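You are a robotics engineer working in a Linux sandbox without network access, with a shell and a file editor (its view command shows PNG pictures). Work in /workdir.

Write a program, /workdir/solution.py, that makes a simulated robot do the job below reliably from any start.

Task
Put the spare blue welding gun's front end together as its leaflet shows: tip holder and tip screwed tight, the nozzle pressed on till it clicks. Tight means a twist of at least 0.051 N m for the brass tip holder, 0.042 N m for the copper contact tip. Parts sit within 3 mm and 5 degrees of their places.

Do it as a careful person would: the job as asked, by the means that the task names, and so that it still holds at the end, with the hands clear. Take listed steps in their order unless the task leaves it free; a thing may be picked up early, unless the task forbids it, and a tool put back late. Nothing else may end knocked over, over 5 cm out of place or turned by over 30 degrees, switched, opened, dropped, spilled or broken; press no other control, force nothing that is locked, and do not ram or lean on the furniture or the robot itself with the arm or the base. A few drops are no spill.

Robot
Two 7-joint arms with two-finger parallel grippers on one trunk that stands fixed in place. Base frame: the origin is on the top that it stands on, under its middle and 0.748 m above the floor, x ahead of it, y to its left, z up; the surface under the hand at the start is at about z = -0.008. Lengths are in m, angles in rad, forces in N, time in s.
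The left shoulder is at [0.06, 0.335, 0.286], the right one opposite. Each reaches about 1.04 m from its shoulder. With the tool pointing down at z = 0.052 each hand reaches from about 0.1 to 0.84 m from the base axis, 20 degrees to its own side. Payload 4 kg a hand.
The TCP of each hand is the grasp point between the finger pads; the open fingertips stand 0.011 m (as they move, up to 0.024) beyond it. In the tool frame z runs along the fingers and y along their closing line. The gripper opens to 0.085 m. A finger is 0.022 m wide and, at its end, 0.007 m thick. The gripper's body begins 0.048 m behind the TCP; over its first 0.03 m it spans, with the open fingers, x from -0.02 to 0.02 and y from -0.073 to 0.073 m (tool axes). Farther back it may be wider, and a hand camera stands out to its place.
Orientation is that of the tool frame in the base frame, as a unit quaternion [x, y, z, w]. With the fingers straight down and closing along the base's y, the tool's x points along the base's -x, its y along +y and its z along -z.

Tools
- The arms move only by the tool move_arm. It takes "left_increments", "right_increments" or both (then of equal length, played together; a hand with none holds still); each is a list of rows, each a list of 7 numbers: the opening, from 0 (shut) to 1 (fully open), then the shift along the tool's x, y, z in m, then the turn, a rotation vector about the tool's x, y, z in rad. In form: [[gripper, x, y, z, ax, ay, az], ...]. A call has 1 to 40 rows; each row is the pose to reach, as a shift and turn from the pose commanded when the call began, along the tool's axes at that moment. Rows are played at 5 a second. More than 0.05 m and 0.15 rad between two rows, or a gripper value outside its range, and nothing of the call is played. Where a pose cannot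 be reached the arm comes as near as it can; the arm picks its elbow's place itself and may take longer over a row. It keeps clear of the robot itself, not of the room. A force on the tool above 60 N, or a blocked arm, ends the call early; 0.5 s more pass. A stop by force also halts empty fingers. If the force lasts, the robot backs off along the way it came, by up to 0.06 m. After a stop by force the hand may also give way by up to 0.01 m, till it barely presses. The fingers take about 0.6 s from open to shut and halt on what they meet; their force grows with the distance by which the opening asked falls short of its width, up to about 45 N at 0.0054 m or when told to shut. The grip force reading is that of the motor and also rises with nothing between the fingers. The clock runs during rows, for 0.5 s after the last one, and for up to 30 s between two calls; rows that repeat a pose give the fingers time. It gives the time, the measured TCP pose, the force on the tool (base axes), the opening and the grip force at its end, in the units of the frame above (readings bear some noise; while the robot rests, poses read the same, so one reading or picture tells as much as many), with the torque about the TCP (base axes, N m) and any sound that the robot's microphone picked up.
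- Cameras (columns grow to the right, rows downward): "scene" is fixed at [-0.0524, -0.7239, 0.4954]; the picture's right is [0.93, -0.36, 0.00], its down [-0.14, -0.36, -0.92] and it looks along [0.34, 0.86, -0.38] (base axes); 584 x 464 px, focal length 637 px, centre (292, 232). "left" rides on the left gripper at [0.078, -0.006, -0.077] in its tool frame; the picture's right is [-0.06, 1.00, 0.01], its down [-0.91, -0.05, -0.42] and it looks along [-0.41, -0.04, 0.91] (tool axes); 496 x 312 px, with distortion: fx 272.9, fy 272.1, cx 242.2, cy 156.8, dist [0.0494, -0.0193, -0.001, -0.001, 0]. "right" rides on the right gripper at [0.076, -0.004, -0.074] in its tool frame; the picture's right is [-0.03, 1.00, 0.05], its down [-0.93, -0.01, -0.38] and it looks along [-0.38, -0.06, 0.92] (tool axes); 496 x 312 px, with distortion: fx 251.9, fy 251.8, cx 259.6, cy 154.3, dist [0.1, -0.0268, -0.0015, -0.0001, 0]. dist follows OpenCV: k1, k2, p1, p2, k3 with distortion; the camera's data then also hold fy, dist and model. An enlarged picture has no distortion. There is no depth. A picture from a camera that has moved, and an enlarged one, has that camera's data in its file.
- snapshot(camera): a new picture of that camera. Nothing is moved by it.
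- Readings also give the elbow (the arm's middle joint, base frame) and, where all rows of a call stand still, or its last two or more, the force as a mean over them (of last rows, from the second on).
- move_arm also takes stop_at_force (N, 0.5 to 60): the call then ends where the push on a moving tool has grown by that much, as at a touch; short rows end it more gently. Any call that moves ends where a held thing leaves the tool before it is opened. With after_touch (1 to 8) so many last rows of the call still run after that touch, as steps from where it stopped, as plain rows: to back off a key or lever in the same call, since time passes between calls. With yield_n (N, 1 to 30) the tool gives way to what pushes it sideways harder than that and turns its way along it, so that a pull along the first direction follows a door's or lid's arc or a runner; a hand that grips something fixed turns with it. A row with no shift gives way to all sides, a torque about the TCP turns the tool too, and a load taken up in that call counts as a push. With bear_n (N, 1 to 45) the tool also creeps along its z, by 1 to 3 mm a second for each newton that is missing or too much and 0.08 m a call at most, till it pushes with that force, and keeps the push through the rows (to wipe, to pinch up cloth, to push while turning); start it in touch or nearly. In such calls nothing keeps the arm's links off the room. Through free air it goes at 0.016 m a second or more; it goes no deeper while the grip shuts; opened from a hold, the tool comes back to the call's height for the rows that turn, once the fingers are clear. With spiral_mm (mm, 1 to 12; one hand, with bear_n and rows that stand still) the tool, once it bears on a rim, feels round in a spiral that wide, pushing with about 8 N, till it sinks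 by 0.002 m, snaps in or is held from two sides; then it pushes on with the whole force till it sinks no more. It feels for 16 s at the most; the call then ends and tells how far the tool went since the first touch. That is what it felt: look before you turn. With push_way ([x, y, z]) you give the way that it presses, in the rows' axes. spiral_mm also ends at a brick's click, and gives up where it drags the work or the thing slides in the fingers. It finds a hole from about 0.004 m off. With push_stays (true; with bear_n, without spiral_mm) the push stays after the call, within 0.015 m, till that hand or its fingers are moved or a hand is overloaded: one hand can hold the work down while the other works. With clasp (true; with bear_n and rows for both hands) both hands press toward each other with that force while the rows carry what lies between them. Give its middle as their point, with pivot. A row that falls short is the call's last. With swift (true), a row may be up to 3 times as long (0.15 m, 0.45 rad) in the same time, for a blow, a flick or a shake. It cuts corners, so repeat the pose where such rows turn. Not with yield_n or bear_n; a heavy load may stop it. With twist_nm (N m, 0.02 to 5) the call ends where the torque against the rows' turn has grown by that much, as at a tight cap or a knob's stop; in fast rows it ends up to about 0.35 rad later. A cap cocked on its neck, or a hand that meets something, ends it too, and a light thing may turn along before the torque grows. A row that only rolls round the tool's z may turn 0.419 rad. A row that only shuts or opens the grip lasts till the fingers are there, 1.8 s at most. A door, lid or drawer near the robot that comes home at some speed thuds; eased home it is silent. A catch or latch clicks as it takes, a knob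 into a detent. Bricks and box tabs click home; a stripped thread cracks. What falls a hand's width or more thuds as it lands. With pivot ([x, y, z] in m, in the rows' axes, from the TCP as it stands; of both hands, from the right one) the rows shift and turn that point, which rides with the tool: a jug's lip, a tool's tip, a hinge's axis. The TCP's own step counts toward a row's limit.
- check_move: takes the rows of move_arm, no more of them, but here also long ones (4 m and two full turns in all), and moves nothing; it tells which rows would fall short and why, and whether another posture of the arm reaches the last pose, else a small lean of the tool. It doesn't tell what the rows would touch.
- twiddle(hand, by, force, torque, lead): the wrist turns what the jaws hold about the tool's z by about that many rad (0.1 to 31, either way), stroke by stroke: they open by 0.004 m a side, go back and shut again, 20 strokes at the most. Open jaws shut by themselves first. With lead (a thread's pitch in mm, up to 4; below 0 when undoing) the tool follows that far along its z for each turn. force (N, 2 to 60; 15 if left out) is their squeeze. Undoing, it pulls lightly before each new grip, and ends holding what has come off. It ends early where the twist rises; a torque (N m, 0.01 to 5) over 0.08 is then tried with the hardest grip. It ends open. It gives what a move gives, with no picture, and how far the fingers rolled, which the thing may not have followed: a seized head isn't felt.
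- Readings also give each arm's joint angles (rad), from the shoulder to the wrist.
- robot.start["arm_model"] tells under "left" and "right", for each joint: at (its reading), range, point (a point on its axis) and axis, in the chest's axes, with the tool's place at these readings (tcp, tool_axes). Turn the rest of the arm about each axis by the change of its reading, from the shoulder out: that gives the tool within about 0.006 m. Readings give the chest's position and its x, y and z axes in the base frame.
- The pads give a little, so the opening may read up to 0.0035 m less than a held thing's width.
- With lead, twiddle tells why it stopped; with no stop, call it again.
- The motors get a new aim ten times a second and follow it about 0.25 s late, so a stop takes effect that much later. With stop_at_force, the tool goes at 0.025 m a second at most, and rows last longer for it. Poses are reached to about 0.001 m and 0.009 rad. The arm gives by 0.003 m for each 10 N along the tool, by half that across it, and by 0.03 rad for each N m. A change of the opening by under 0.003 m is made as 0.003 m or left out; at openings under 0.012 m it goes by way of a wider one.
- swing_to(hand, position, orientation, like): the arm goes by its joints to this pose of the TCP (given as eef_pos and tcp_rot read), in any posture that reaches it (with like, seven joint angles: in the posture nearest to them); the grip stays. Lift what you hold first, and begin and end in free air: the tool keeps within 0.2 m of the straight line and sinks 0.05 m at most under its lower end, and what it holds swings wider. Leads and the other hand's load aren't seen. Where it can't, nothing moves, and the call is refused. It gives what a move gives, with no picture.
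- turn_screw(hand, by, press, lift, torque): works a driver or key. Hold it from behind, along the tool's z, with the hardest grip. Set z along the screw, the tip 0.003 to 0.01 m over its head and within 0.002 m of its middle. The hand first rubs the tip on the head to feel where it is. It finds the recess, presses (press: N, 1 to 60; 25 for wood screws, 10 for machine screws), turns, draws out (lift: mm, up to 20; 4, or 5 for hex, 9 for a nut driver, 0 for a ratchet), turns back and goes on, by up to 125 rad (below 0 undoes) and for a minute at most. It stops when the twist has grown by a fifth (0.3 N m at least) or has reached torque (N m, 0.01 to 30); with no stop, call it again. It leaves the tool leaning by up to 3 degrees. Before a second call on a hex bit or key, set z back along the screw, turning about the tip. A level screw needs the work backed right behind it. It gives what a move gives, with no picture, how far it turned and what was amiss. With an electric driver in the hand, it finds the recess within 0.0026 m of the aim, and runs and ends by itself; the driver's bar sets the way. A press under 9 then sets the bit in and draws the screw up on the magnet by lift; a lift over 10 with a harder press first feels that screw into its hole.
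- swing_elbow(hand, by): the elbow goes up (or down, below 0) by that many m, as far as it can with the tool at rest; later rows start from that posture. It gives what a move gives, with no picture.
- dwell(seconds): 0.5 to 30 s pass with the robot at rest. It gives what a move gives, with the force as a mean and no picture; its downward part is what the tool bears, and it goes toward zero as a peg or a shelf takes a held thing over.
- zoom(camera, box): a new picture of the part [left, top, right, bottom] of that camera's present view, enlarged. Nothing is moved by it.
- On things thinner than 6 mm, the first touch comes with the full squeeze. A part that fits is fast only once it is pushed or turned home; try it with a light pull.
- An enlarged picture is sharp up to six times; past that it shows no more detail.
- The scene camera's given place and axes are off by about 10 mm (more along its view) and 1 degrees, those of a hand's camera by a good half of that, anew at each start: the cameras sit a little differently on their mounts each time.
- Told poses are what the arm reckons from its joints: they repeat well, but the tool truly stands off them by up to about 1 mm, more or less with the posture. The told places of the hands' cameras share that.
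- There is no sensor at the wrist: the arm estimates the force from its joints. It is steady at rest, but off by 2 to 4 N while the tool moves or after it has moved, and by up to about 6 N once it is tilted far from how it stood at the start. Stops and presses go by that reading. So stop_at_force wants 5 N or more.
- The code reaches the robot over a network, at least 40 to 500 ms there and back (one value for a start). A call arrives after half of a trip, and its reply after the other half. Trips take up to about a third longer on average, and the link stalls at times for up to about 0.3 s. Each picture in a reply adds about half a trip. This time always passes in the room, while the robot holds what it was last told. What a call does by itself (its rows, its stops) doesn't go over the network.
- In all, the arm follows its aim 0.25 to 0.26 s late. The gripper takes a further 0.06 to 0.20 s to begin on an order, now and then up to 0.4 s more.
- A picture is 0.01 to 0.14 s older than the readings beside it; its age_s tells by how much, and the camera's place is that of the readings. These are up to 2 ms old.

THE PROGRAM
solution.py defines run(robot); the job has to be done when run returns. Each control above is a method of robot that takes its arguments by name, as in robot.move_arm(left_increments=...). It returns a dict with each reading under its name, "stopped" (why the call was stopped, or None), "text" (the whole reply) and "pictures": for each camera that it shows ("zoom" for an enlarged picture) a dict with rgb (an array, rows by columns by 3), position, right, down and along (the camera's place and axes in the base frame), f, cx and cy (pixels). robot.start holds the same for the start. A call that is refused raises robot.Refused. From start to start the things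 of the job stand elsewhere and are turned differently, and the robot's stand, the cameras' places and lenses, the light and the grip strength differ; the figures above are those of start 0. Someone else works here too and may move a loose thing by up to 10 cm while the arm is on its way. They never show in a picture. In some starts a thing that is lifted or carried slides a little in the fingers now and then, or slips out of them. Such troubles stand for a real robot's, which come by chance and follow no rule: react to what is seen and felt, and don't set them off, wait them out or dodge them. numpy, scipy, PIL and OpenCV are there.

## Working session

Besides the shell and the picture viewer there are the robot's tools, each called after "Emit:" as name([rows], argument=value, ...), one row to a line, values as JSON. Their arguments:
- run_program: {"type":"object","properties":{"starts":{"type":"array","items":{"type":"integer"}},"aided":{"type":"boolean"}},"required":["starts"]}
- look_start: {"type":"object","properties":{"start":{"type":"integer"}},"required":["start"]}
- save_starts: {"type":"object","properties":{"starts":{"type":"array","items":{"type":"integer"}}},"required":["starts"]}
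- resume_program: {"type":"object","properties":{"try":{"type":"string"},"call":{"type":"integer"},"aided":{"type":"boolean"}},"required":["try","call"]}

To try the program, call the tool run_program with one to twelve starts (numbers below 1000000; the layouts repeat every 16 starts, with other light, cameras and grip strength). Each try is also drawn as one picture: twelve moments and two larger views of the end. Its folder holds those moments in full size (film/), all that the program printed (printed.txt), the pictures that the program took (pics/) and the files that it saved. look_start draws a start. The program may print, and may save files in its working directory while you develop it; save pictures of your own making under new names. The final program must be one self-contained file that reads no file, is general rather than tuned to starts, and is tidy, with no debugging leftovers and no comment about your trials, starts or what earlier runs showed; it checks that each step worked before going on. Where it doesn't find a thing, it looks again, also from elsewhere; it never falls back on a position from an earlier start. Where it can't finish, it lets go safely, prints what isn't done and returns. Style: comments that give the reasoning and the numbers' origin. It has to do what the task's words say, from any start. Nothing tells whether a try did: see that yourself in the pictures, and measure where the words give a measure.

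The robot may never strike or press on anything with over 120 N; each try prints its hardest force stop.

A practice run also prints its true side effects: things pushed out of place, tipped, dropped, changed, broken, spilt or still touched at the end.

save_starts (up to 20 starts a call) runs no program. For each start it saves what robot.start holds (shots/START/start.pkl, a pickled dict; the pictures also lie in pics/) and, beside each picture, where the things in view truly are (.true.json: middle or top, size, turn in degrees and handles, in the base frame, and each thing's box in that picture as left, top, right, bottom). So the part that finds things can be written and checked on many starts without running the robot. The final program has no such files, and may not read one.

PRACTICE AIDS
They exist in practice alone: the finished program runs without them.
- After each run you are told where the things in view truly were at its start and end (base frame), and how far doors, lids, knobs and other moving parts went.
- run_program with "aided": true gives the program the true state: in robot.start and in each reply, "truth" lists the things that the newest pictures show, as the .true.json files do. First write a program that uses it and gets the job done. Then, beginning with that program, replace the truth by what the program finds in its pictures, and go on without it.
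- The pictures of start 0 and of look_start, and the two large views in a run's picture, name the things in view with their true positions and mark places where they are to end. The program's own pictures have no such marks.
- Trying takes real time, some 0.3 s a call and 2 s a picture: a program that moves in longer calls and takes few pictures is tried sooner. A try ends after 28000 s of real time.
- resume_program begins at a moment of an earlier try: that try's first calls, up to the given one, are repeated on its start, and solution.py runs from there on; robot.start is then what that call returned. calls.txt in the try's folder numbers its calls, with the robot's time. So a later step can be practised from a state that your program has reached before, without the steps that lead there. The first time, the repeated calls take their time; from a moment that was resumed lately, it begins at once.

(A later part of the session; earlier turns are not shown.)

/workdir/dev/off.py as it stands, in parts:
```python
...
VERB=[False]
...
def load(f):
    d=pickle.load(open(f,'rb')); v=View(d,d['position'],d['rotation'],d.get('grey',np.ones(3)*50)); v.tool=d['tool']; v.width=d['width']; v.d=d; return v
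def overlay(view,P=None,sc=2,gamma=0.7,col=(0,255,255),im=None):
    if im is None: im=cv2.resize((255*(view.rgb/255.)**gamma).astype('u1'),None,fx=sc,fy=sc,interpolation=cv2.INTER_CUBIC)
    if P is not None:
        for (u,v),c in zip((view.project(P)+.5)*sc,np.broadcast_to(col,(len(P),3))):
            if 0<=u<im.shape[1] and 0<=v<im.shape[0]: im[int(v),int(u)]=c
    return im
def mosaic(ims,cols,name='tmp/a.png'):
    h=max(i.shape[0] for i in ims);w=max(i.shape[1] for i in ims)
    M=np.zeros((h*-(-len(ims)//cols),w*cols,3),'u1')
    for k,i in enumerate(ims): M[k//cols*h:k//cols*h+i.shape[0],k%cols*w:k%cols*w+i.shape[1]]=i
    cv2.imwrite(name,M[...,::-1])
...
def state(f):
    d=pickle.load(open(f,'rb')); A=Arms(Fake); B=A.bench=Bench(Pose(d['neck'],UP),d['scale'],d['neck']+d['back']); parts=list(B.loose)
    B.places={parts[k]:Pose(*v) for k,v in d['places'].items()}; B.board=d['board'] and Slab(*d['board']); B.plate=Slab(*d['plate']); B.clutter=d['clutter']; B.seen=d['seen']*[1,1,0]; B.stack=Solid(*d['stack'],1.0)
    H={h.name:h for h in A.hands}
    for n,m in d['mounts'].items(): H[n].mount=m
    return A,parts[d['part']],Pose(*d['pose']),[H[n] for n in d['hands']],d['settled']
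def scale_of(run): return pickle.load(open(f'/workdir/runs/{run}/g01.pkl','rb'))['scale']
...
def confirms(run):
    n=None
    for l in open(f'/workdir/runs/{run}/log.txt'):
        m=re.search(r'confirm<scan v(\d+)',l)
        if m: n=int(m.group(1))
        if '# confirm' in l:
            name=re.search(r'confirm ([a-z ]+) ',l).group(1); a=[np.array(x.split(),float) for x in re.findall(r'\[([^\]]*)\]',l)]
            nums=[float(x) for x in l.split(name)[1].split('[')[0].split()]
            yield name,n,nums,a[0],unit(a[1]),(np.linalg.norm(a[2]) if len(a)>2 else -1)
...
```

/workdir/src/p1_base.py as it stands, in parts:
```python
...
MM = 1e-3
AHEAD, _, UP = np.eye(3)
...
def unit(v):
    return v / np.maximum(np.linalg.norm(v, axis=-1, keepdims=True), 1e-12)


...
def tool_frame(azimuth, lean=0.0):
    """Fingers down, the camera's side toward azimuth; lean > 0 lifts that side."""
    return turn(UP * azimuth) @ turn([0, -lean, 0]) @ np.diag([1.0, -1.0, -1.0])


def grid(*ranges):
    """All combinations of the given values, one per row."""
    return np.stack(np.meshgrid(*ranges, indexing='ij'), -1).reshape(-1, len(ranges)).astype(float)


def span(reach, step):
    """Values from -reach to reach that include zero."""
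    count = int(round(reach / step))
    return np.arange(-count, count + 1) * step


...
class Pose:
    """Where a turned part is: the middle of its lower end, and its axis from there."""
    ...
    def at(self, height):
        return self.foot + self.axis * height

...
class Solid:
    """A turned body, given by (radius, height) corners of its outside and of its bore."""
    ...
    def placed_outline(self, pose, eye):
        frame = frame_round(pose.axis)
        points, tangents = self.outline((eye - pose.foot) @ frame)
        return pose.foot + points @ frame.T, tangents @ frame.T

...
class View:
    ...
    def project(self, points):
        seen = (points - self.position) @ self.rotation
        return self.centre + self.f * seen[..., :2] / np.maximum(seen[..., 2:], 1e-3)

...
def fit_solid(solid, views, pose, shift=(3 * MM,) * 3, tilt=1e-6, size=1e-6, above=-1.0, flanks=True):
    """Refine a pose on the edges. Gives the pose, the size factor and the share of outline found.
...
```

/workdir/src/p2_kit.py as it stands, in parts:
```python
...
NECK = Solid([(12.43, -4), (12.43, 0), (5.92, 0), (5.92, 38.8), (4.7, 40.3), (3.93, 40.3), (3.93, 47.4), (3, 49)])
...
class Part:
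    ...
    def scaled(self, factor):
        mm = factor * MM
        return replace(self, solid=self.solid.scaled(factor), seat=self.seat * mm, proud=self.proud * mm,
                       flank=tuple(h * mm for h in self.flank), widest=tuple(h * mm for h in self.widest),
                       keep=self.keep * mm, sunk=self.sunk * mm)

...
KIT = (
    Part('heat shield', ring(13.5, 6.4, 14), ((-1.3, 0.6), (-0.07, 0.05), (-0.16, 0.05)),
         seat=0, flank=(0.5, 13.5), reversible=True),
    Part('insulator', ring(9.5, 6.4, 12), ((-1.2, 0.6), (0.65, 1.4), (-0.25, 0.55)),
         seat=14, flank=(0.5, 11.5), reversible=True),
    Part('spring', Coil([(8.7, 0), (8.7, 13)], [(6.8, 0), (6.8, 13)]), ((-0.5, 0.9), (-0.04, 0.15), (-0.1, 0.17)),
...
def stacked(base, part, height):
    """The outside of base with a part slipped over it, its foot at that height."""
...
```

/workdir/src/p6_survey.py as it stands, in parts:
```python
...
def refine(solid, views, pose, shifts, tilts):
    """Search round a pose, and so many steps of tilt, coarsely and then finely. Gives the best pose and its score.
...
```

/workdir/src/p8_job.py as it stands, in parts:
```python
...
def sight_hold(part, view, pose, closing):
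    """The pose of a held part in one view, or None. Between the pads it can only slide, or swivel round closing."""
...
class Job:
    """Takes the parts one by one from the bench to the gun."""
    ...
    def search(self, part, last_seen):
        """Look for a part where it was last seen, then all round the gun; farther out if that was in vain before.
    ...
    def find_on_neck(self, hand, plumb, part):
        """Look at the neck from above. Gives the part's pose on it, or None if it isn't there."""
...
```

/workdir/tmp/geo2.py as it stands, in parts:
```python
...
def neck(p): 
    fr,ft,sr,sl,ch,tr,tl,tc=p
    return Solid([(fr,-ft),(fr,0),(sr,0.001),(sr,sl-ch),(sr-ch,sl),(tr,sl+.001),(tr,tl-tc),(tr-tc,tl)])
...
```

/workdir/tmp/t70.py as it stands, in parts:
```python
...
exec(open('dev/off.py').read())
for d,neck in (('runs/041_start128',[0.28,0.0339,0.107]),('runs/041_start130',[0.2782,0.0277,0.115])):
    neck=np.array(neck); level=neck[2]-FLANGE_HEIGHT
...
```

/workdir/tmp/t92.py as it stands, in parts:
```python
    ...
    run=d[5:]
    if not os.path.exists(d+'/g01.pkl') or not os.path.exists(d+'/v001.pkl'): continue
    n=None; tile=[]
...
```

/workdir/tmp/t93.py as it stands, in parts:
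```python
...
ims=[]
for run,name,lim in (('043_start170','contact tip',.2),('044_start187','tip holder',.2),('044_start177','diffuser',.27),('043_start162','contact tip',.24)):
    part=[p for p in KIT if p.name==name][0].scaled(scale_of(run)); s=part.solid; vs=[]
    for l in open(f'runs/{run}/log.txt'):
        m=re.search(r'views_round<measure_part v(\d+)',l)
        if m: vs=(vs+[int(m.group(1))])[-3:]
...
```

```bash
cd /workdir && cat tmp/t85.py; echo ------; cat tmp/t88.py; grep -A1 "confirm<scan v119$" runs/041_start130/log.txt
```

```text
exec(open('/workdir/dev/off.py').read())
import os
runs=[d[5:] for d in sorted(glob.glob('runs/04[1-3]_start*')) if os.path.exists(d+'/g01.pkl')]
for run in runs[int(sys.argv[1])::2]:
    A=state(f'runs/{run}/g01.pkl')[0]; B=A.bench; parts={p.name:p for p in B.loose}; last=[]
    for l in open(f'runs/{run}/log.txt'):
        m=re.search(r'views_round<find_on_neck v(\d+)',l)
        if m: last.append(int(m.group(1)))
        m=re.search(r'# on neck ([a-z ]+) (\S+) (\S+) excess (\S+) (\[.*?\])',l)
        if m:
            part=parts[m.group(1)]; views=[load(f'runs/{run}/v{n:03d}.pkl') for n in [last[-1]]+last[:-1]]; n=last[0]; last=[]
            st=NECK.scaled(B.scale)
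            for p in B.loose[:B.loose.index(part)]: st=stacked(st,p,p.seat)
            B.stack=st; J=Job.__new__(Job); J.bench=B; J.arms=type('A',(),dict(travel=lambda *a:0,views_round=lambda *a:views))(); H=type('H',(),dict(posture=lambda *a:1,move=lambda *a,**k:0))()
            got=[]; note=lambda *a: got.append(a); t0=time.time(); r=J.find_on_neck(H,tool_frame(0),part); a=got[-1]
            t=views[0].d['truth'].get(part.name.split()[-1]); tr=(np.array(t['centre'])-B.neck.at(part.seat+part.solid.height/2))*1e3 if t else np.zeros(3)
            old=[float(m.group(i)) for i in(2,3,4)]
            flag='!' if (old[0]+old[1]>.18)!=(r is not None) or (r is not None and (abs(a[5]-tr[2])>2.2 or np.hypot(*tr[:2])>8)) or (r is None and np.hypot(*tr[:2])<8) else ('~' if r is None or r.axis[2]<.999 else ' ')
            print(flag,run,n,part.name,'old %.2f %.2f %.1f'%tuple(old),m.group(5),'new %.2f %.2f %.1f'%(a[2],a[3],a[5]),a[6].round(2),'true',tr.round(),t and t['tilt'],'%.1fs'%(time.time()-t0),flush=True)
------
exec(open('dev/off.py').read())
from multiprocessing import Pool
cv2.setNumThreads(1)
cases=[]
for d in sorted(glob.glob('runs/02[89]_*')+glob.glob('runs/03[0-5]_*')+glob.glob('runs/04*_*')):
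    try: L=open(d+'/log.txt').read().split('\n')
    except: continue
    for a,b in zip(L,L[1:]):
        m=re.search(r'# hold ([a-z ]+?) (\[|unseen).*toolgap \[(.*?)\] tilt (\d+)',b)
        if m and m.group(1)!='spring' and np.linalg.norm(np.array(m.group(3).split(),float))<40: cases.append((d,int(re.search(r'v(\d+)$',a.strip()).group(1)),m.group(1),int(m.group(4)),np.array(m.group(3).split(),float)))
def one(c):
    d,n,name,tilt,gap=c
    try: v=load(f'{d}/v{n:03d}.pkl'); k=scale_of(d[5:])
    except: return None
    part=[p for p in KIT if p.name==name][0].scaled(k); solid=part.solid
    middle=v.d['target']; closing=v.tool[1][:,1]; pose=Pose(middle-UP*solid.height/2,UP); truth=middle-v.tool[1]@gap*MM
    across = unit(np.cross(closing, middle - v.position))
    middles = middle + grid(span(10, 0.25), span(0.3, 0.3), span(10, 2)) * MM @ [across, closing, np.cross(across, closing)]
    seeds = sorted((best_pose(solid, [v], middles, [turn(s * closing) @ UP], 0.25 * MM) for s in span(0.25, 0.05)), key=lambda seed: -seed[1])
    down=middle+grid(np.arange(-2,10+.3*solid.height/MM,.25),span(.6,.3),span(1,.5))*MM@[-UP,closing,np.cross(UP,closing)]
    sl=best_pose(solid,[v],down,[UP],.4*MM)
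    out=[]
    for seed,sc in [(pose,0),sl]+seeds[:4]:
        f=fit_solid(solid,[v],seed,(10*MM,)*3,.05,flanks=False)[0]; e=(f.at(solid.height/2)-truth)*1e3
        out.append((sc,rim_score(solid,v,f),outline_scores(solid,v,f.foot[None],f.axis,.2*MM)[0],e@np.cross(UP,closing),e[2],np.cross(UP,f.axis)@closing))
    return d[5:],n,name,tilt,gap,np.array(out)
with Pool(2) as p: R=[r for r in p.map(one,cases) if r]
pickle.dump(R,open('tmp/hold.pkl','wb')); print(len(cases),len(R))
221 zoom r confirm<scan v119
  # confirm spring 0 0.4285 0.9837 0.4073 [ 0.3394 -0.1898  0.0137] [0. 0. 1.] gap [-0.6 -0.8  6.7] tilt 0
```

```bash
cd /workdir && sed -e "s/04\[1-3\]/04[1-4]/" -e "s/            part=parts\[m.group(1)\];/            if m.group(1)!='spring': last=[]; continue\n            part=parts[m.group(1)];/" tmp/t85.py > tmp/t85s.py; (python3 tmp/t85s.py 0 > tmp/o0.txt &); python3 tmp/t85s.py 1 > tmp/o1.txt; sleep 8; cat tmp/o?.txt | sed 's/_start/_/; s/spring//; s/\[0. 0. 1.\]//g' | cut -c1-150 | awk '$1=="!"||$1=="~"||NR%3==0'
cat > tmp/t97.py <<'E'
exec(open('dev/off.py').read())
import os
E=[]
for d in sorted(glob.glob('runs/03[2-5]_*')+glob.glob('runs/04*_*')):
    if not os.path.exists(d+'/g01.pkl') or not os.path.exists(d+'/v001.pkl'): continue
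    L=open(d+'/log.txt').read().split('\n'); part=KIT[2].scaled(scale_of(d[5:])); old=replace(part,solid=Solid(part.solid.outer,part.solid.bore,1.)); h=part.solid.height/2; vs=[]
    for a,b in zip(L,L[1:]):
        m=re.search(r'# hold spring (\[|unseen).*toolgap \[(.*?)\] tilt (\d+)',b)
        if m and sys.argv[1]=='hold':
            v=load(f'{d}/v{int(re.search(r"v(\d+)$",a.strip()).group(1)):03d}.pkl'); middle=v.d['target']; truth=middle-v.tool[1]@np.array(m.group(2).split(),float)*MM
            e=[(sight_hold(p,v,Pose(middle-UP*h,UP),v.tool[1][:,1]).at(h)-truth)@np.c_[UP,v.tool[1][:,1]]*1e3 for p in(old,part)]; E.append(np.ravel(e))
            if np.abs(e).max()>2: print(d,e)
        m=re.search(r'views_round<measure_part v(\d+)',a)
        if m: vs=(vs+[int(m.group(1))])[-3:]
        if '# measure spring' in b and sys.argv[1]=='measure':
            x=[np.array(x.split(),float) for x in re.findall(r'\[([^\]]*)\]',b)]
            if len(x)<3: continue
            V=[load(f'{d}/v{n:03d}.pkl') for n in vs]; mid=V[-1].d['target']; ax=unit(x[1]); true=mid+(x[0]-x[2])*MM; o=[]
            for s in(old.solid,part.solid):
                p,sc=refine(s,V,Pose(mid-ax*h,ax),grid(span(5, 1), span(5, 1), span(6, 1.5)) * MM,1)
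                f=fit_solid(s,V,p,tilt=1e-6 if p.axis[2]>.9999 else .02,size=.005)[0]; o.append((sc,(f.at(h)-true)*1e3,f.axis))
            E.append([o[0][0],o[1][0],*(o[1][1]-o[0][1])])
            if o[1][0]<.45 or np.linalg.norm(o[0][1]-o[1][1])>.3 or o[1][2][2]<.9999: print(d[5:],b.split()[-1],*[f'{a:.2f} {b.round(1)} {c.round(2)}' for a,b,c in o])
E=np.array(E); print(len(E),E.mean(0),E.std(0),np.median(np.abs(E),0))
E
(python3 tmp/t97.py hold > tmp/o0.txt &) ; python3 tmp/t97.py measure; cat tmp/o0.txt
```

```text
  041_136 94  old 0.41 0.09 -1.2  new 0.42 0.08 -0.6  true [-0. -0. -1.] 0 1.0s
  042_137 88  old 0.43 0.00 0.6  new 0.46 0.00 0.6  true [-0.  0.  0.] 0 1.0s
  042_146 90  old 0.46 0.10 1.0  new 0.48 0.10 1.0  true [-1.  0.  0.] 0 1.0s
  043_163 102  old 0.37 0.11 -1.2  new 0.39 0.12 -0.8  true [-0.  1.  0.] 0 1.1s
~ 044_176 87  old 0.17 -0.13 -5.4  new 0.23 -0.13 -5.4  true [ -90.   78. -137.] 90 1.0s
  044_183 84  old 0.42 0.08 -0.6  new 0.45 0.08 -0.6  true [ 0.  0. -1.] 0 1.1s
  041_131 77  old 0.38 0.11 -0.4  new 0.41 0.04 0.2  true [ 0. -1.  0.] 0 1.0s
~ 041_135 71  old 0.15 -0.09 -5.4 [ 0.0499 -0.0998  0.9938] new 0.21 -0.09 -5.3 [ 0.1  -0.1   0.99] true [ 143.   25. -148.] 0 1.0s
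  041_135 125  old 0.45 0.07 -0.6  new 0.47 0.07 0.0  true [-1.  1. -1.] 0 0.8s
  042_130 73  old 0.39 0.03 1.0  new 0.42 0.03 1.0  true [ 0. -0. -1.] 0 1.0s
  042_144 73  old 0.47 0.08 -0.6  new 0.51 0.08 -0.6  true [ 0.  0. -0.] 0 1.1s
  043_162 77  old 0.45 0.10 -1.2  new 0.47 0.10 -0.6  true [-1.  0. -1.] 0 1.1s
  043_174 78  old 0.40 0.11 -0.2  new 0.43 0.07 0.4  true [-0.  1.  0.] 0 1.1s
~ 044_184 112  old 0.20 -0.07 -5.4 [0.0499 0.0998 0.9938] new 0.21 -0.07 -5.4  true [-101.  -94. -135.] 90 0.9s
! 044_184 124  old 0.19 -0.08 -5.4  new 0.22 -0.08 -5.4  true [-184. -212. -135.] 90 0.8s
~ 044_184 214  old 0.18 -0.07 -5.4  new 0.21 -0.07 -5.4  true [-184. -212. -135.] 90 0.7s
  044_189 76  old 0.42 0.12 -0.6  new 0.45 0.12 -0.2  true [-0. -0. -0.] 0 1.1s
  041_129 77  old 0.42 0.11 -0.8  new 0.42 0.11 -0.8  true [ 0. -2. -1.] 0 0.8s
  041_129 102 diffuser old 0.56 0.06 -0.6  new 0.56 0.06 -0.4  true [ 0. -2. -1.] 0 1.1s
  041_129 127 nozzle old 0.37 0.35 1.2  new 0.37 0.35 1.2  true [ 0. -2. -0.] 0 2.3s
  041_131 77  old 0.38 0.11 -0.4  new 0.38 0.11 -0.4  true [ 0. -1.  0.] 0 0.7s
  041_131 102 diffuser old 0.56 0.14 -0.0  new 0.56 0.14 -0.0  true [-1.  0. -1.] 0 1.0s
~ 041_131 108 contact tip old 0.07 -0.10 -2.6 [-0.0997  0.0997  0.99  ] new 0.09 -0.11 -3.1 [-0.15  0.2   0.97] true [  36. -182. -180.] 0 0.9s
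  041_131 128 contact tip old 0.48 0.07 -0.6  new 0.48 0.07 -0.6  true [ 0.  0. -1.] 0 0.9s
  041_133 73 insulator old 0.30 0.09 0.2  new 0.30 0.09 0.2  true [ 0. -0. -1.] 0 0.7s
  041_133 180 tip holder old 0.53 0.20 -0.4  new 0.53 0.20 -0.4  true [ 0. -0. -2.] 0 0.7s
  041_133 205 contact tip old 0.41 0.04 0.0  new 0.41 0.04 0.0  true [ 0. -0. -1.] 0 0.8s
  041_135 60 insulator old 0.29 0.09 0.4  new 0.29 0.09 0.4  true [-1. -0. -1.] 0 0.7s
~ 041_135 71  old 0.15 -0.09 -5.4 [ 0.0499 -0.0998  0.9938] new 0.19 -0.12 -5.0 [ 0.24 -0.25  0.94] true [ 143.   25. -148.] 0 0.7s
  041_135 147 tip holder old 0.54 0.16 4.6  new 0.54 0.16 4.6  true [-2. -0.  3.] 0 0.8s
  041_135 172 contact tip old 0.51 0.07 4.0  new 0.51 0.07 4.0  true [-2. -0.  3.] 0 0.9s
  041_139 55 heat shield old 0.37 0.22 0.6  new 0.37 0.22 0.6  true [ 1. -0.  0.] 0 0.6s
! 041_139 66 insulator old 0.34 0.05 2.0  new 0.34 0.05 2.0  true [ 1. -0. -0.] 180 0.7s
  041_139 91  old 0.49 0.09 1.0  new 0.49 0.09 1.0  true [ 1. -0.  1.] 0 0.7s
  041_139 122 diffuser old 0.49 -0.00 1.2  new 0.49 -0.00 1.2  true [ 1. -1. -0.] 0 0.9s
  041_139 147 nozzle old 0.40 0.41 15.4  new 0.40 0.41 15.4  true [ 1. -0. 15.] 0 2.1s
~ 041_99 61 insulator old 0.08 -0.17 3.5 [ 0.0997 -0.0997  0.99  ] new 0.08 -0.14 2.4 [-0.05 -0.25  0.97] true [-213.   69. -134.] 90 0.7s
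  041_99 98 tip holder old 0.56 0.26 5.0  new 0.56 0.26 5.0  true [-0.  1.  4.] 0 0.8s
  041_99 131 contact tip old 0.47 0.05 4.6  new 0.47 0.05 4.6  true [-0.  1.  3.] 0 0.9s
  042_130 51 heat shield old 0.29 0.15 0.2  new 0.29 0.15 0.2  true [ 0. -0. -0.] 0 0.6s
  042_130 84 tip holder old 0.50 0.19 5.6  new 0.50 0.19 5.6  true [ 0. -0.  4.] 0 0.7s
  042_130 109 contact tip old 0.47 0.08 3.6  new 0.47 0.08 3.6  true [ 0. -0.  3.] 0 0.8s
  042_138 59 heat shield old 0.38 0.23 -0.6  new 0.38 0.23 -0.6  true [-0. -1. -1.] 0 0.6s
  042_138 92 tip holder old 0.60 0.18 4.0  new 0.60 0.18 4.0  true [-0. -1.  3.] 0 0.7s
  042_138 120 contact tip old 0.45 0.09 4.4  new 0.45 0.09 4.4  true [-0. -1.  3.] 0 0.8s
  042_142 62 heat shield old 0.37 0.24 -0.6  new 0.37 0.24 -0.6  true [-0.  0. -1.] 0 0.6s
  042_142 95 tip holder old 0.52 0.15 4.6  new 0.52 0.15 4.6  true [-0. -1.  3.] 0 0.7s
  042_142 120 contact tip old 0.46 0.10 4.4  new 0.46 0.10 4.4  true [-0. -1.  4.] 0 0.8s
  042_144 51 heat shield old 0.36 0.17 0.0  new 0.36 0.17 0.0  true [-1.  0. -1.] 0 0.6s
  042_144 84 tip holder old 0.55 0.22 4.6  new 0.55 0.22 4.6  true [0. 0. 3.] 0 0.7s
  042_144 119 contact tip old 0.50 0.10 5.0  new 0.50 0.10 5.0  true [0. 0. 4.] 0 0.8s
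  042_149 59 heat shield old 0.33 0.20 -0.4  new 0.33 0.20 -0.4  true [ 0. -1. -2.] 0 0.6s
  042_149 95 tip holder old 0.55 0.19 3.8  new 0.55 0.19 3.8  true [ 0. -1.  3.] 0 0.7s
  042_149 120 contact tip old 0.43 0.07 5.0  new 0.43 0.07 5.0  true [ 0. -1.  3.] 0 0.8s
  042_155 51 heat shield old 0.37 0.26 -0.6  new 0.37 0.26 -0.6  true [-1. -0. -1.] 0 0.7s
  042_155 130 tip holder old 0.57 0.23 5.4  new 0.57 0.23 5.4  true [-1. -0.  4.] 0 0.9s
  042_155 155 contact tip old 0.51 0.07 4.6  new 0.51 0.07 4.6  true [-1. -0.  4.] 0 0.9s
  043_162 55 heat shield old 0.35 0.21 -1.4  new 0.35 0.21 -1.4  true [-1.  0. -1.] 0 0.7s
~ 043_162 83 tip holder old 0.18 -0.25 -5.3 [0.0499 0.0998 0.9938] new 0.18 -0.25 -5.3 [0.05 0.1  0.99] true [ -51.    7. -155.] 0 0.8s
  043_162 113 diffuser old 0.56 0.13 -0.4  new 0.56 0.13 -0.4  true [-1.  0. -1.] 0 0.9s
~ 043_162 119 contact tip old 0.09 -0.17 6.5 [0.     0.0998 0.995 ] new 0.11 -0.16 -0.4 [-0.15  0.25  0.96] true [ -74.   30. -186.] 90 0.9s
~ 043_162 139 contact tip old 0.07 -0.20 5.2  new 0.12 -0.16 -1.9 [0.05 0.25 0.97] true [ -17.  -25. -182.] 114 0.8s
  043_162 164 contact tip old 0.58 0.04 2.8  new 0.58 0.04 2.8  true [-1.  0.  3.] 0 0.8s
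~ 043_162 173 nozzle old 0.27 -0.00 17.4 [ 0.     -0.05    0.9988] new 0.42 -0.01 20.7 [ 0.   -0.06  1.  ] true [-1. -2. 19.] 3 1.9s
  043_162 176 nozzle old 0.51 0.30 0.2  new 0.51 0.30 0.2  true [-1. -1. -1.] 0 1.9s
  043_166 89  old 0.45 0.13 -1.0  new 0.45 0.13 -1.0  true [-1. -0.  0.] 0 0.6s
  043_166 125 diffuser old 0.62 0.05 -1.0  new 0.62 0.05 -1.0  true [-2. -0. -0.] 0 0.8s
~ 043_166 131 contact tip old 0.08 -0.13 -0.6 [ 0.0997 -0.0997  0.99  ] new 0.30 -0.15 -4.5 [0.24 0.25 0.94] true [  11. -186. -170.] 90 0.8s
~ 043_166 175 contact tip old 0.07 -0.09 -1.6 [-0.0997  0.0997  0.99  ] new 0.07 -0.08 -3.9 [0.   0.2  0.98] true [ -10. -136. -170.] 90 0.8s
~ 043_166 187 contact tip old 0.08 -0.09 -2.0  new 0.32 -0.14 -4.8 [0.15 0.25 0.96] true [ -36. -205. -170.] 90 0.8s
! 043_166 204 contact tip old 0.06 -0.07 -2.0  new 0.31 -0.13 -4.8 [0.15 0.25 0.96] true [  21.  -32. -184.] 90 0.8s
~ 043_166 223 contact tip old 0.06 -0.12 2.6 [ 0.05   -0.05    0.9975] new 0.07 -0.07 -4.3 [-0.25  0.05  0.97] true [  10.  324. -184.] 90 0.8s
  043_166 252 contact tip old 0.49 0.08 3.0  new 0.49 0.08 3.0  true [-1. -0.  3.] 0 0.8s
  043_170 59 heat shield old 0.38 0.23 1.2  new 0.38 0.23 1.2  true [-1. -0. -0.] 0 0.6s
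! 043_170 70 insulator old 0.25 -0.03 2.6  new 0.25 -0.03 2.6  true [-1. -0. -0.] 0 0.7s
! 043_170 73 insulator old 0.25 -0.04 3.2  new 0.25 -0.04 3.2  true [-1. -0. -0.] 0 0.6s
! 043_170 76 insulator old 0.25 -0.03 2.6  new 0.25 -0.03 2.6  true [-1. -0. -0.] 0 0.6s
  043_170 112 tip holder old 0.54 0.14 0.6  new 0.54 0.14 0.6  true [-1. -0. -0.] 0 0.7s
! 043_170 129 contact tip old 0.11 -0.13 0.8 [0.05   0.     0.9988] new 0.41 -0.11 -4.5 [0.24 0.25 0.94] true [   5.  -68. -173.] 90 0.8s
  043_174 56 heat shield old 0.33 0.16 -0.2  new 0.33 0.16 -0.2  true [-0. -0. -1.] 0 0.7s
  043_174 100 tip holder old 0.44 0.13 3.4  new 0.44 0.13 3.4  true [-0. -0.  4.] 0 0.8s
~ 043_174 120 contact tip old 0.10 -0.16 0.7 [-0.0998  0.0499  0.9938] new 0.22 -0.15 -4.5 [0.24 0.25 0.94] true [  39.  -37. -183.] 90 0.8s
! 043_174 149 nozzle old 0.12 -0.06 4.0  new 0.32 -0.06 20.5 [-0.02  0.08  1.  ] true [-1.  3. 22.] 5 2.1s
032_start107 90 0.29 [-0.1 -0.7 -1.2] [-0.69  0.72  0.  ] 0.45 [-0.2 -0.7 -0.7] [-0.7   0.71  0.01]
032_start99 90 0.10 [-0.7 -0.   0.4] [-0.88  0.48  0.02] 0.14 [-0.2  1.6 -0.6] [-0.87  0.49  0.01]
032_start99 90 0.33 [-0.2 -0.2  1. ] [-0.99 -0.11  0.01] 0.48 [-0.2 -0.2  1. ] [-0.99 -0.11  0.01]
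041_start134 0 0.06 [-188.4   13.2   -7.7] [-0.93 -0.27  0.25] 0.05 [-199.4   12.4   -8.9] [-0.97 -0.1  -0.22]
041_start135 0 0.49 [ 0.3  0.5 -0.4] [0.07 0.04 1.  ] 0.58 [0.8 0.6 0.3] [-0.  0.  1.]
041_start139 0 0.38 [ 0.4  0.9 -0.8] [-0. -0.  1.] 0.51 [-0.   0.9 -1. ] [0. 0. 1.]
042_start130 0 0.31 [-0.1  0.  -0.3] [0. 0. 1.] 0.32 [-0.1  0.  -0.3] [0. 0. 1.]
042_start143 0 0.49 [ 0.3  1.2 -0.3] [-0.14 -0.25  0.96] 0.56 [-0.4  0.2  0.1] [-0. -0.  1.]
042_start146 0 0.33 [ 0.8  0.8 -0.9] [-0.  0.  1.] 0.37 [ 0.8  0.8 -0.9] [-0.  0.  1.]
043_start161 0 0.02 [   9.3 -102.4   -0.9] [-0.3   0.15  0.94] 0.01 [   7.6 -102.7   -4. ] [-0.29  0.15  0.94]
043_start163 0 0.02 [33.6 60.7  4.5] [-0.43  0.15  0.89] 0.01 [32.  59.5  1.5] [-0.48  0.1   0.87]
044_start176 90 0.39 [0.4 0.4 0.5] [0.68 0.73 0.01] 0.51 [0.4 0.4 0.5] [0.68 0.73 0.01]
044_start176 90 0.36 [0.5 0.4 1. ] [0.69 0.73 0.01] 0.51 [0.4 0.2 0.3] [0.67 0.74 0.01]
044_start184 90 0.28 [1.  0.3 0.2] [-0.92 -0.38  0.01] 0.44 [1.  0.3 0.2] [-0.92 -0.38  0.01]
044_start184 90 0.21 [ 227. -433.   -9.] [ 0.07 -0.01  1.  ] 0.24 [ 228.1 -432.5   -7.7] [ 0. -0.  1.]
044_start184 90 0.21 [ 172.1 -444.8   -8.1] [ 0.28 -0.17  0.95] 0.25 [ 172.2 -447.    -8.8] [0. 0. 1.]
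044_start184 90 0.18 [ 172.5 -447.7   -7.5] [0. 0. 1.] 0.28 [ 172.6 -447.    -7. ] [ 0. -0.  1.]
044_start184 90 0.20 [ 173.7 -445.9   -6.8] [-0.18 -0.09  0.98] 0.19 [ 172.9 -446.7   -7.9] [-0.  0.  1.]
78 [ 0.4215  0.533  -0.1838 -0.0456 -0.1005] [0.1274 0.1506 1.2661 0.3845 0.5731] [0.4437 0.576  0.     0.     0.    ]
runs/032_start107 [array([ 201.3693, -119.0999]), array([ 201.1193, -119.1   ])]
runs/032_start107 [array([ 179.8267, -119.6999]), array([ 179.8268, -119.3999])]
runs/032_start107 [array([ 178.9561, -118.6   ]), array([ 178.9561, -118.6   ])]
runs/032_start107 [array([ 204.6082, -117.8995]), array([ 203.1082, -117.9   ])]
runs/032_start107 [array([ 180.3528, -117.1997]), array([ 178.8528, -117.2002])]
runs/032_start99 [array([-11.0006,  -0.1341]), array([ 0.7494, -0.102 ])]
runs/032_start99 [array([-10.2425,   0.598 ]), array([-9.9925,  0.5986])]
runs/035_start115 [array([-14.7681,  -0.4825]), array([-0.0184, -0.2   ])]
runs/041_start135 [array([-7.3621, -1.4   ]), array([-7.3621, -1.4   ])]
runs/041_start139 [array([-6.2055, -0.9018]), array([-4.4555, -0.8993])]
runs/041_start139 [array([-7.1014, -0.8021]), array([-5.8514, -0.7995])]
runs/041_start139 [array([-6.7535, -0.4021]), array([-4.7535, -0.3979])]
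runs/042_start140 [array([-11.3842,   0.9482]), array([ 0.8705, -0.299 ])]
runs/042_start146 [array([ 2.8051, -0.7069]), array([1.0524, 0.1985])]
runs/042_start146 [array([ 2.3145, -0.8978]), array([ 0.5661, -0.0009])]
runs/044_start179 [array([-14.3768,  -0.2026]), array([-0.1268, -0.5   ])]
runs/044_start179 [array([-12.6697,  -0.6968]), array([-12.1697,  -0.6958])]
runs/044_start183 [array([-12.0485,   0.329 ]), array([-0.2985,  0.3   ])]
runs/044_start183 [array([-11.8493,   0.3009]), array([-5.5993,  0.2792])]
116 [ 7.3767 -5.1726  7.9996 -5.1654] [38.7828 24.0584 38.4053 24.0468] [0.5924 0.3986 0.5703 0.301 ]
```

```bash
cd /workdir && rm -f tmp/o?.txt; sed -i -e "s/04\[1-3\]/04[1-4]/" tmp/t85.py; (python3 tmp/t85.py 0 > tmp/o0.txt &); python3 tmp/t85.py 1 > tmp/o1.txt; sleep 25; wc -l tmp/o?.txt; cat tmp/o?.txt | sed 's/_start/_/; s/\[0. 0. 1.\]//g; s/old.*new//' | cut -c1-150 | awk '$1=="!"||$1=="~"'; grep -h "hold spring" runs/041_start135/log.txt runs/041_start139/log.txt
```

```text
  232 tmp/o0.txt
  195 tmp/o1.txt
  427 total
! 041_128 204 insulator  0.29 -0.00 4.2  true [ 1. -1.  2.] 0 0.7s
! 041_132 90 tip h 0.48 0.15 0.6  true [ 0.  0. -2.] 0 0.8s
! 041_132 101 diffuser  0.56 0.15 0.4  true [ 0.  0. -2.] 0 1.1s
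! 041_132 112 contact tip  0.43 0.05 4.6  true [0. 0. 2.] 0 1.1s
! 041_141 59 heat shield  0.22 0.16 0.2  true [-1.  1. -2.] 0 0.6s
! 042_140 127 nozzle  0.40 0.15 1.8  true [ 0.  0. -1.] 0 1.4s
~ 043_161 91 tip h 0.11 -0.29 -4.8  true [  15.  -25. -162.] 81 0.7s
~ 043_163 108 tip h 0.14 -0.29 -5.3 [-0.1   0.05  0.99] true [ -55.   17. -165.] 0 0.7s
~ 043_163 172 nozzle  0.12 -0.34 -5.4  true [  16.  -83. -152.] 90 1.3s
~ 043_169 114 contact tip  0.07 -0.17 2.5 [-0.1  -0.05  0.99] true [ -97.   35. -183.] 90 0.7s
~ 043_172 130 contact tip  0.06 -0.09 4.7 [ 0.  -0.1  1. ] true [  10.  -45. -187.] 90 0.9s
~ 044_176 50 heat shield  0.03 -0.33 5.7 [ 0.1  -0.1   0.99] true [ 109.  -73. -100.] 0 0.6s
~ 044_176 87 spring  0.23 -0.13 -5.4  true [ -90.   78. -137.] 90 1.0s
! 044_176 160 nozzle  0.36 -0.00 22.7 [-0.02  0.08  1.  ] true [-1.  2. 20.] 6 1.4s
~ 044_179 143 nozzle  0.17 -0.39 -5.3 [ 0.04 -0.06  1.  ] true [-128.   -8. -167.] 90 1.2s
! 044_179 162 nozzle  0.49 0.29 1.6  true [-0.  0. -1.] 0 1.1s
! 044_183 95 tip h 0.58 0.14 5.2  true [0. 0. 3.] 0 0.7s
~ 044_187 65 insulator  0.08 -0.20 10.5 [ 0.1  -0.1   0.99] true [  63.   36. -135.] 0 0.6s
~ 041_131 108 contact tip  0.07 -0.10 -2.6 [-0.1   0.1   0.99] true [  36. -182. -180.] 0 0.9s
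~ 041_135 71 spring  0.21 -0.09 -5.3 [ 0.1  -0.1   0.99] true [ 143.   25. -148.] 0 1.0s
! 041_139 66 insulator  0.34 0.05 2.0  true [ 1. -0. -0.] 180 0.7s
~ 041_99 61 insulator  0.08 -0.17 3.5 [ 0.1  -0.1   0.99] true [-213.   69. -134.] 90 0.7s
~ 043_162 83 tip h 0.18 -0.25 -5.3 [0.05 0.1  0.99] true [ -51.    7. -155.] 0 0.7s
~ 043_162 119 contact tip  0.09 -0.17 6.5 [0.  0.1 1. ] true [ -74.   30. -186.] 90 0.8s
~ 043_162 139 contact tip  0.08 -0.20 5.2  true [ -17.  -25. -182.] 114 0.7s
~ 043_162 173 nozzle  0.42 -0.01 20.7 [ 0.   -0.06  1.  ] true [-1. -2. 19.] 3 1.3s
~ 043_166 131 contact tip  0.08 -0.13 -0.6 [ 0.1  -0.1   0.99] true [  11. -186. -170.] 90 0.7s
~ 043_166 175 contact tip  0.07 -0.09 -1.6 [-0.1   0.1   0.99] true [ -10. -136. -170.] 90 0.7s
~ 043_166 187 contact tip  0.08 -0.09 -2.0  true [ -36. -205. -170.] 90 0.7s
~ 043_166 204 contact tip  0.06 -0.07 -2.0  true [  21.  -32. -184.] 90 0.7s
~ 043_166 223 contact tip  0.06 -0.12 2.6 [ 0.05 -0.05  1.  ] true [  10.  324. -184.] 90 0.7s
! 043_170 70 insulator  0.25 -0.03 2.6  true [-1. -0. -0.] 0 0.6s
! 043_170 73 insulator  0.25 -0.04 3.2  true [-1. -0. -0.] 0 0.6s
! 043_170 76 insulator  0.25 -0.03 2.6  true [-1. -0. -0.] 0 0.6s
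~ 043_170 129 contact tip  0.11 -0.13 0.8 [0.05 0.   1.  ] true [   5.  -68. -173.] 90 0.8s
~ 043_174 120 contact tip  0.10 -0.16 0.7 [-0.1   0.05  0.99] true [  39.  -37. -183.] 90 0.8s
! 043_174 149 nozzle  0.32 -0.06 20.5 [-0.02  0.08  1.  ] true [-1.  3. 22.] 5 1.4s
~ 044_177 65 insulator  0.07 -0.17 3.2  true [ 118. -122. -131.] 0 0.6s
~ 044_177 152 nozzle  0.12 -0.42 -5.4 [0.02 0.04 1.  ] true [  69. -137. -117.] 0 1.2s
~ 044_180 146 nozzle  0.11 -0.44 -5.3 [0.04 0.06 1.  ] true [-170.  -58. -155.] 90 1.2s
~ 044_184 112 spring  0.21 -0.07 -5.4  true [-101.  -94. -135.] 90 0.9s
! 044_184 124 spring  0.22 -0.08 -5.4  true [-184. -212. -135.] 90 0.7s
~ 044_184 214 spring  0.21 -0.07 -5.4  true [-184. -212. -135.] 90 0.7s
~ 044_189 107 contact tip  0.07 -0.10 -1.7 [-0.05 -0.1   0.99] true [  16.  -51. -175.] 0 0.8s
~ 044_189 133 nozzle  0.13 -0.38 -4.7 [0.04 0.06 1.  ] true [  72. -124. -124.] 0 1.3s
  # hold spring [-7.637  -0.      5.9189] 0.0 toolgap [0.9 0.3 0.6] tilt 4
  # hold spring [-0.5251 -0.      0.7581] 0.0 toolgap [-7.1 -0.8  6.9] tilt 4
  # hold spring [-1.1486 -0.      0.9746] -0.0 toolgap [ 1.2 -0.1 -0.4] tilt 0
  # hold spring [ 4.7306  0.     -4.3539] 0.0 toolgap [ 0.8 -0.1 -0.2] tilt 0
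  # hold spring [-6.204  -0.      6.9067] -0.0 toolgap [ 1.  -0.3  0.4] tilt 0
  # hold spring [-0.3275 -0.      0.191 ] -0.0 toolgap [-6.2 -0.3  7.2] tilt 0
  # hold spring [-1.684  -0.      3.8963] -0.0 toolgap [-5.5 -0.2  8.2] tilt 1
  # hold spring [-2.0395 -0.      4.2871] -0.0 toolgap [-5.7  0.2  7.9] tilt 1
```

```bash
cd /workdir && cat > tmp/t98.py <<'E'
exec(open('/workdir/dev/off.py').read())
ims=[]
for run,n,k in (('043_start170',70,1),('041_start128',204,1),('041_start139',66,1)):
    B=state(f'runs/{run}/g01.pkl')[0].bench; part=B.loose[k]; views=[load(f'runs/{run}/v{m:03d}.pkl') for m in (n+2,n,n+1)]
    for p in B.loose[:k]: B.stack=stacked(B.stack,p,p.seat)
    J=Job.__new__(Job); J.bench=B; J.arms=type('A',(),dict(travel=lambda *a:0,views_round=lambda *a:views))(); H=type('H',(),dict(posture=lambda *a:1,move=lambda *a,**k:0))()
    VERB[0]=True; r=J.find_on_neck(H,tool_frame(0),part)
    whole=stacked(B.stack,part,part.seat); p,s=refine(whole,views,B.neck,grid(span(4,1),span(4,1),span(4,1))*MM,0); print(s,(p.foot-B.neck.foot)*1e3,views[0].d['hand'])
    for v in views:
        im=overlay(v,part.solid.placed_outline(r,v.position)[0],sc=2); im=overlay(v,B.stack.placed_outline(B.neck,v.position)[0],sc=2,col=(255,255,0),im=im); c=((v.project(r.at(.012))+.5)*2).astype(int)
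        ims.append(im[max(c[1]-190,0):c[1]+190,max(c[0]-190,0):c[0]+190].copy())
mosaic(ims,3)
E
python3 tmp/t98.py; grep "# neck" runs/043_start170/log.txt | head; grep -m3 "views_round<measure_gun" runs/043_start170/log.txt
```

```text
  # on neck insulator 0.2545 -0.0327 excess 2.6 [0. 0. 1.] 
0.6081487536430359 [0.4 0.4 1.2] right
  # on neck insulator 0.287 -0.0001 excess 4.2 [0. 0. 1.] 
0.48149624466896057 [ 1.6 -1.6  3.4] left
  # on neck insulator 0.3415 0.0523 excess 2.0 [0. 0. 1.] 
0.5685892701148987 [0. 0. 0.] right
  # neck rough [0.2432 0.3056 0.1007] 0.342 0.93
  # neck [0.2445 0.3063 0.1017] 0.9297 0.6967 3
  # neck 0.6569 0.8068 [-0.  0.  0.] [-0.0359 -0.0215 -0.0356]
  # neck 0.5871 0.7456 [-0.  0.  0.] [-0.0384  0.0514  0.2939]
  # neck 0.5918 0.6425 [0.4 0.  0.6] [-0.0367  0.0531 -0.0498]
  # neck 0.648 0.6509 [0.4 0.  0.6] [0.1073 0.0532 0.7512]
  # neck 0.5909 0.6671 [-0.  -0.4  0.2] [-0.1592 -0.328   0.538 ]
85 155.2 move_ r views_round<measure_gun  [277.6, 280.1, 201.2] F [-1.3, 1.2, 0.1] w 84.8  
86 zoom r views_round<measure_gun v29
87 157.4 move_ r views_round<measure_gun  [285.7, 309.1, 210.8] F [-1.8, 0.9, 0.5] w 84.8  
```

View /workdir/tmp/a.png

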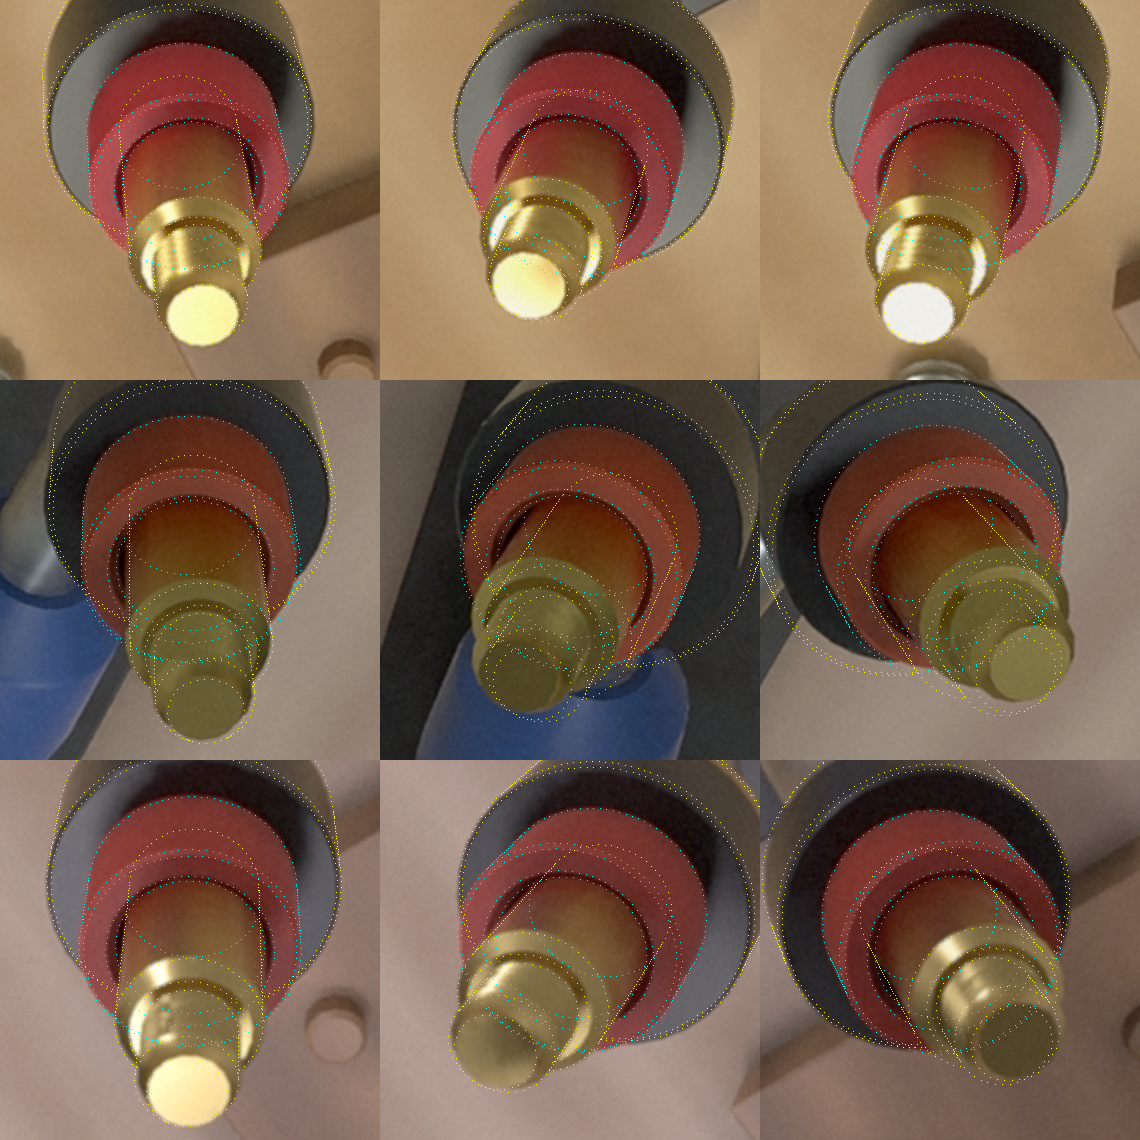

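```bash
cd /workdir && cat > tmp/t99.py <<'E'
exec(open('/workdir/dev/off.py').read())
import os
runs=[d[5:] for d in sorted(glob.glob('runs/04[1-4]_start*')) if os.path.exists(d+'/g01.pkl')]; R=[]
for run in runs[int(sys.argv[1])::2]:
    A=state(f'runs/{run}/g01.pkl')[0]; B=A.bench; parts={p.name:p for p in B.loose}; last=[]; z0=None
    for l in open(f'runs/{run}/log.txt'):
        m=re.search(r'views_round<find_on_neck v(\d+)',l)
        if m: last.append(int(m.group(1)))
        m=re.search(r'# on neck ([a-z ]+) (\S+) (\S+) excess (\S+) (\[.*?\])',l)
        if m:
            part=parts[m.group(1)]; views=[load(f'runs/{run}/v{n:03d}.pkl') for n in [last[-1]]+last[:-1]]; n=last[0]; last=[]
            st=NECK.scaled(B.scale)
            for p in B.loose[:B.loose.index(part)]: st=stacked(st,p,p.seat)
            t=views[0].d['truth'].get(part.name.split()[-1]); tr=(np.array(t['centre'])-B.neck.at(part.seat+part.solid.height/2))*1e3
            if np.hypot(*tr[:2])>8: continue
            if z0 is None: z0=tr[2]
            B.stack=st; J=Job.__new__(Job); J.bench=B; J.arms=type('A',(),dict(travel=lambda *a:0,views_round=lambda *a:views))(); H=type('H',(),dict(posture=lambda *a:1,move=lambda *a,**k:0))()
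            got=[]; note=lambda *a: got.append(a); r=J.find_on_neck(H,tool_frame(0),part); a=got[-1]
            g=grid(span(3,1),span(3,1),span(3,1))*MM
            b,sb=refine(st,views,B.neck,g,0); bf=fit_solid(st,views,b)[0]
            w=stacked(st,part,(r.foot-b.foot)[2]); c,sc=refine(w,views,b,g/3,0); cf=fit_solid(w,views,c)[0]
            R.append((run,n,part.name,np.array([tr[2]-z0,a[5],*[(x-part.seat)*1e3 for x in(r.foot[2]-B.neck.foot[2],r.foot[2]-b.foot[2],r.foot[2]-bf.foot[2],r.foot[2]-cf.foot[2])]])))
pickle.dump(R,open(f'tmp/rel{sys.argv[1]}.pkl','wb'))
E
(python3 tmp/t99.py 0 &) ; timeout 570 python3 tmp/t99.py 1; ls tmp/rel*
```

```text
tmp/rel1.pkl
```

```bash
cd /workdir && while pgrep -f t99.py >/dev/null && [ ! -f tmp/rel0.pkl ]; do sleep 3; done; python3 -c "
import pickle,numpy as np
np.set_printoptions(suppress=True,precision=1,linewidth=150)
R=sum((pickle.load(open(f'tmp/rel{k}.pkl','rb')) for k in(0,1)),[])
for nm in dict.fromkeys(r[2] for r in R):
  for proud in (0,1):
    E=np.array([r[3][1:]-r[3][0]*proud for r in R if r[2]==nm and (r[3][0]>2)==proud])
    if len(E): print(nm,proud,len(E),'mean',E.mean(0),'std',E.std(0),'min',E.min(0),'max',E.max(0))
"
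```

```text
heat shield 0 52 mean [0.7 0.9 0.3 0.3 0.3] std [1.2 1.2 0.4 0.2 0.2] min [-1.4 -1.5 -0.7 -0.1 -0.2] max [2.8 3.2 1.  0.9 0.9]
insulator 0 85 mean [1.7 1.8 0.4 0.5 0.6] std [1.4 1.5 0.4 0.3 0.3] min [-0.8 -1.  -0.5 -0.2 -0.2] max [4.2 4.  1.6 1.1 1.5]
spring 0 37 mean [0.1 0.  0.1 0.1 0.1] std [0.6 0.5 0.5 0.3 0.3] min [-1.  -1.  -0.9 -0.4 -0.6] max [1.6 1.2 1.2 0.9 0.9]
tip holder 0 37 mean [-0.3 -0.2 -0.3 -0.5 -0.3] std [0.6 0.5 0.8 0.4 0.8] min [-1.6 -1.  -1.8 -1.  -1.7] max [1.6 1.4 1.5 0.6 1.7]
tip holder 1 37 mean [ 0.   0.2 -0.3 -0.3 -0.3] std [0.8 0.6 0.7 0.4 0.7] min [-2.  -1.1 -2.1 -1.2 -2.2] max [2.2 1.8 1.2 0.6 1.8]
diffuser 0 37 mean [-0.1 -0.1  0.3  0.1  0.1] std [0.5 0.5 0.6 0.3 0.4] min [-1.  -1.1 -1.  -0.6 -1. ] max [1.2 1.4 1.3 0.9 1. ]
contact tip 0 36 mean [ 0.  0. -0.  0.  0.] std [0.5 0.4 0.6 0.5 0.5] min [-1.  -0.6 -1.1 -0.8 -0.8] max [1.6 1.6 2.3 2.1 1.7]
contact tip 1 36 mean [ 0.  -0.  -0.  -0.1  0. ] std [0.6 0.6 0.7 0.5 0.6] min [-1.2 -1.3 -1.6 -1.3 -1.1] max [1.3 1.5 1.4 0.9 1.5]
nozzle 0 34 mean [0.5 0.5 0.9 0.9 1. ] std [0.7 0.6 1.1 0.7 1. ] min [-1.  -1.5 -1.8 -1.1 -1.9] max [1.8 1.8 4.  2.7 2.9]
nozzle 1 8 mean [0.1 0.2 0.3 0.4 0.5] std [0.9 0.8 1.6 1.2 2.2] min [-1.9 -1.2 -2.8 -2.4 -2.7] max [1.4 1.  2.7 1.8 3.6]
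```

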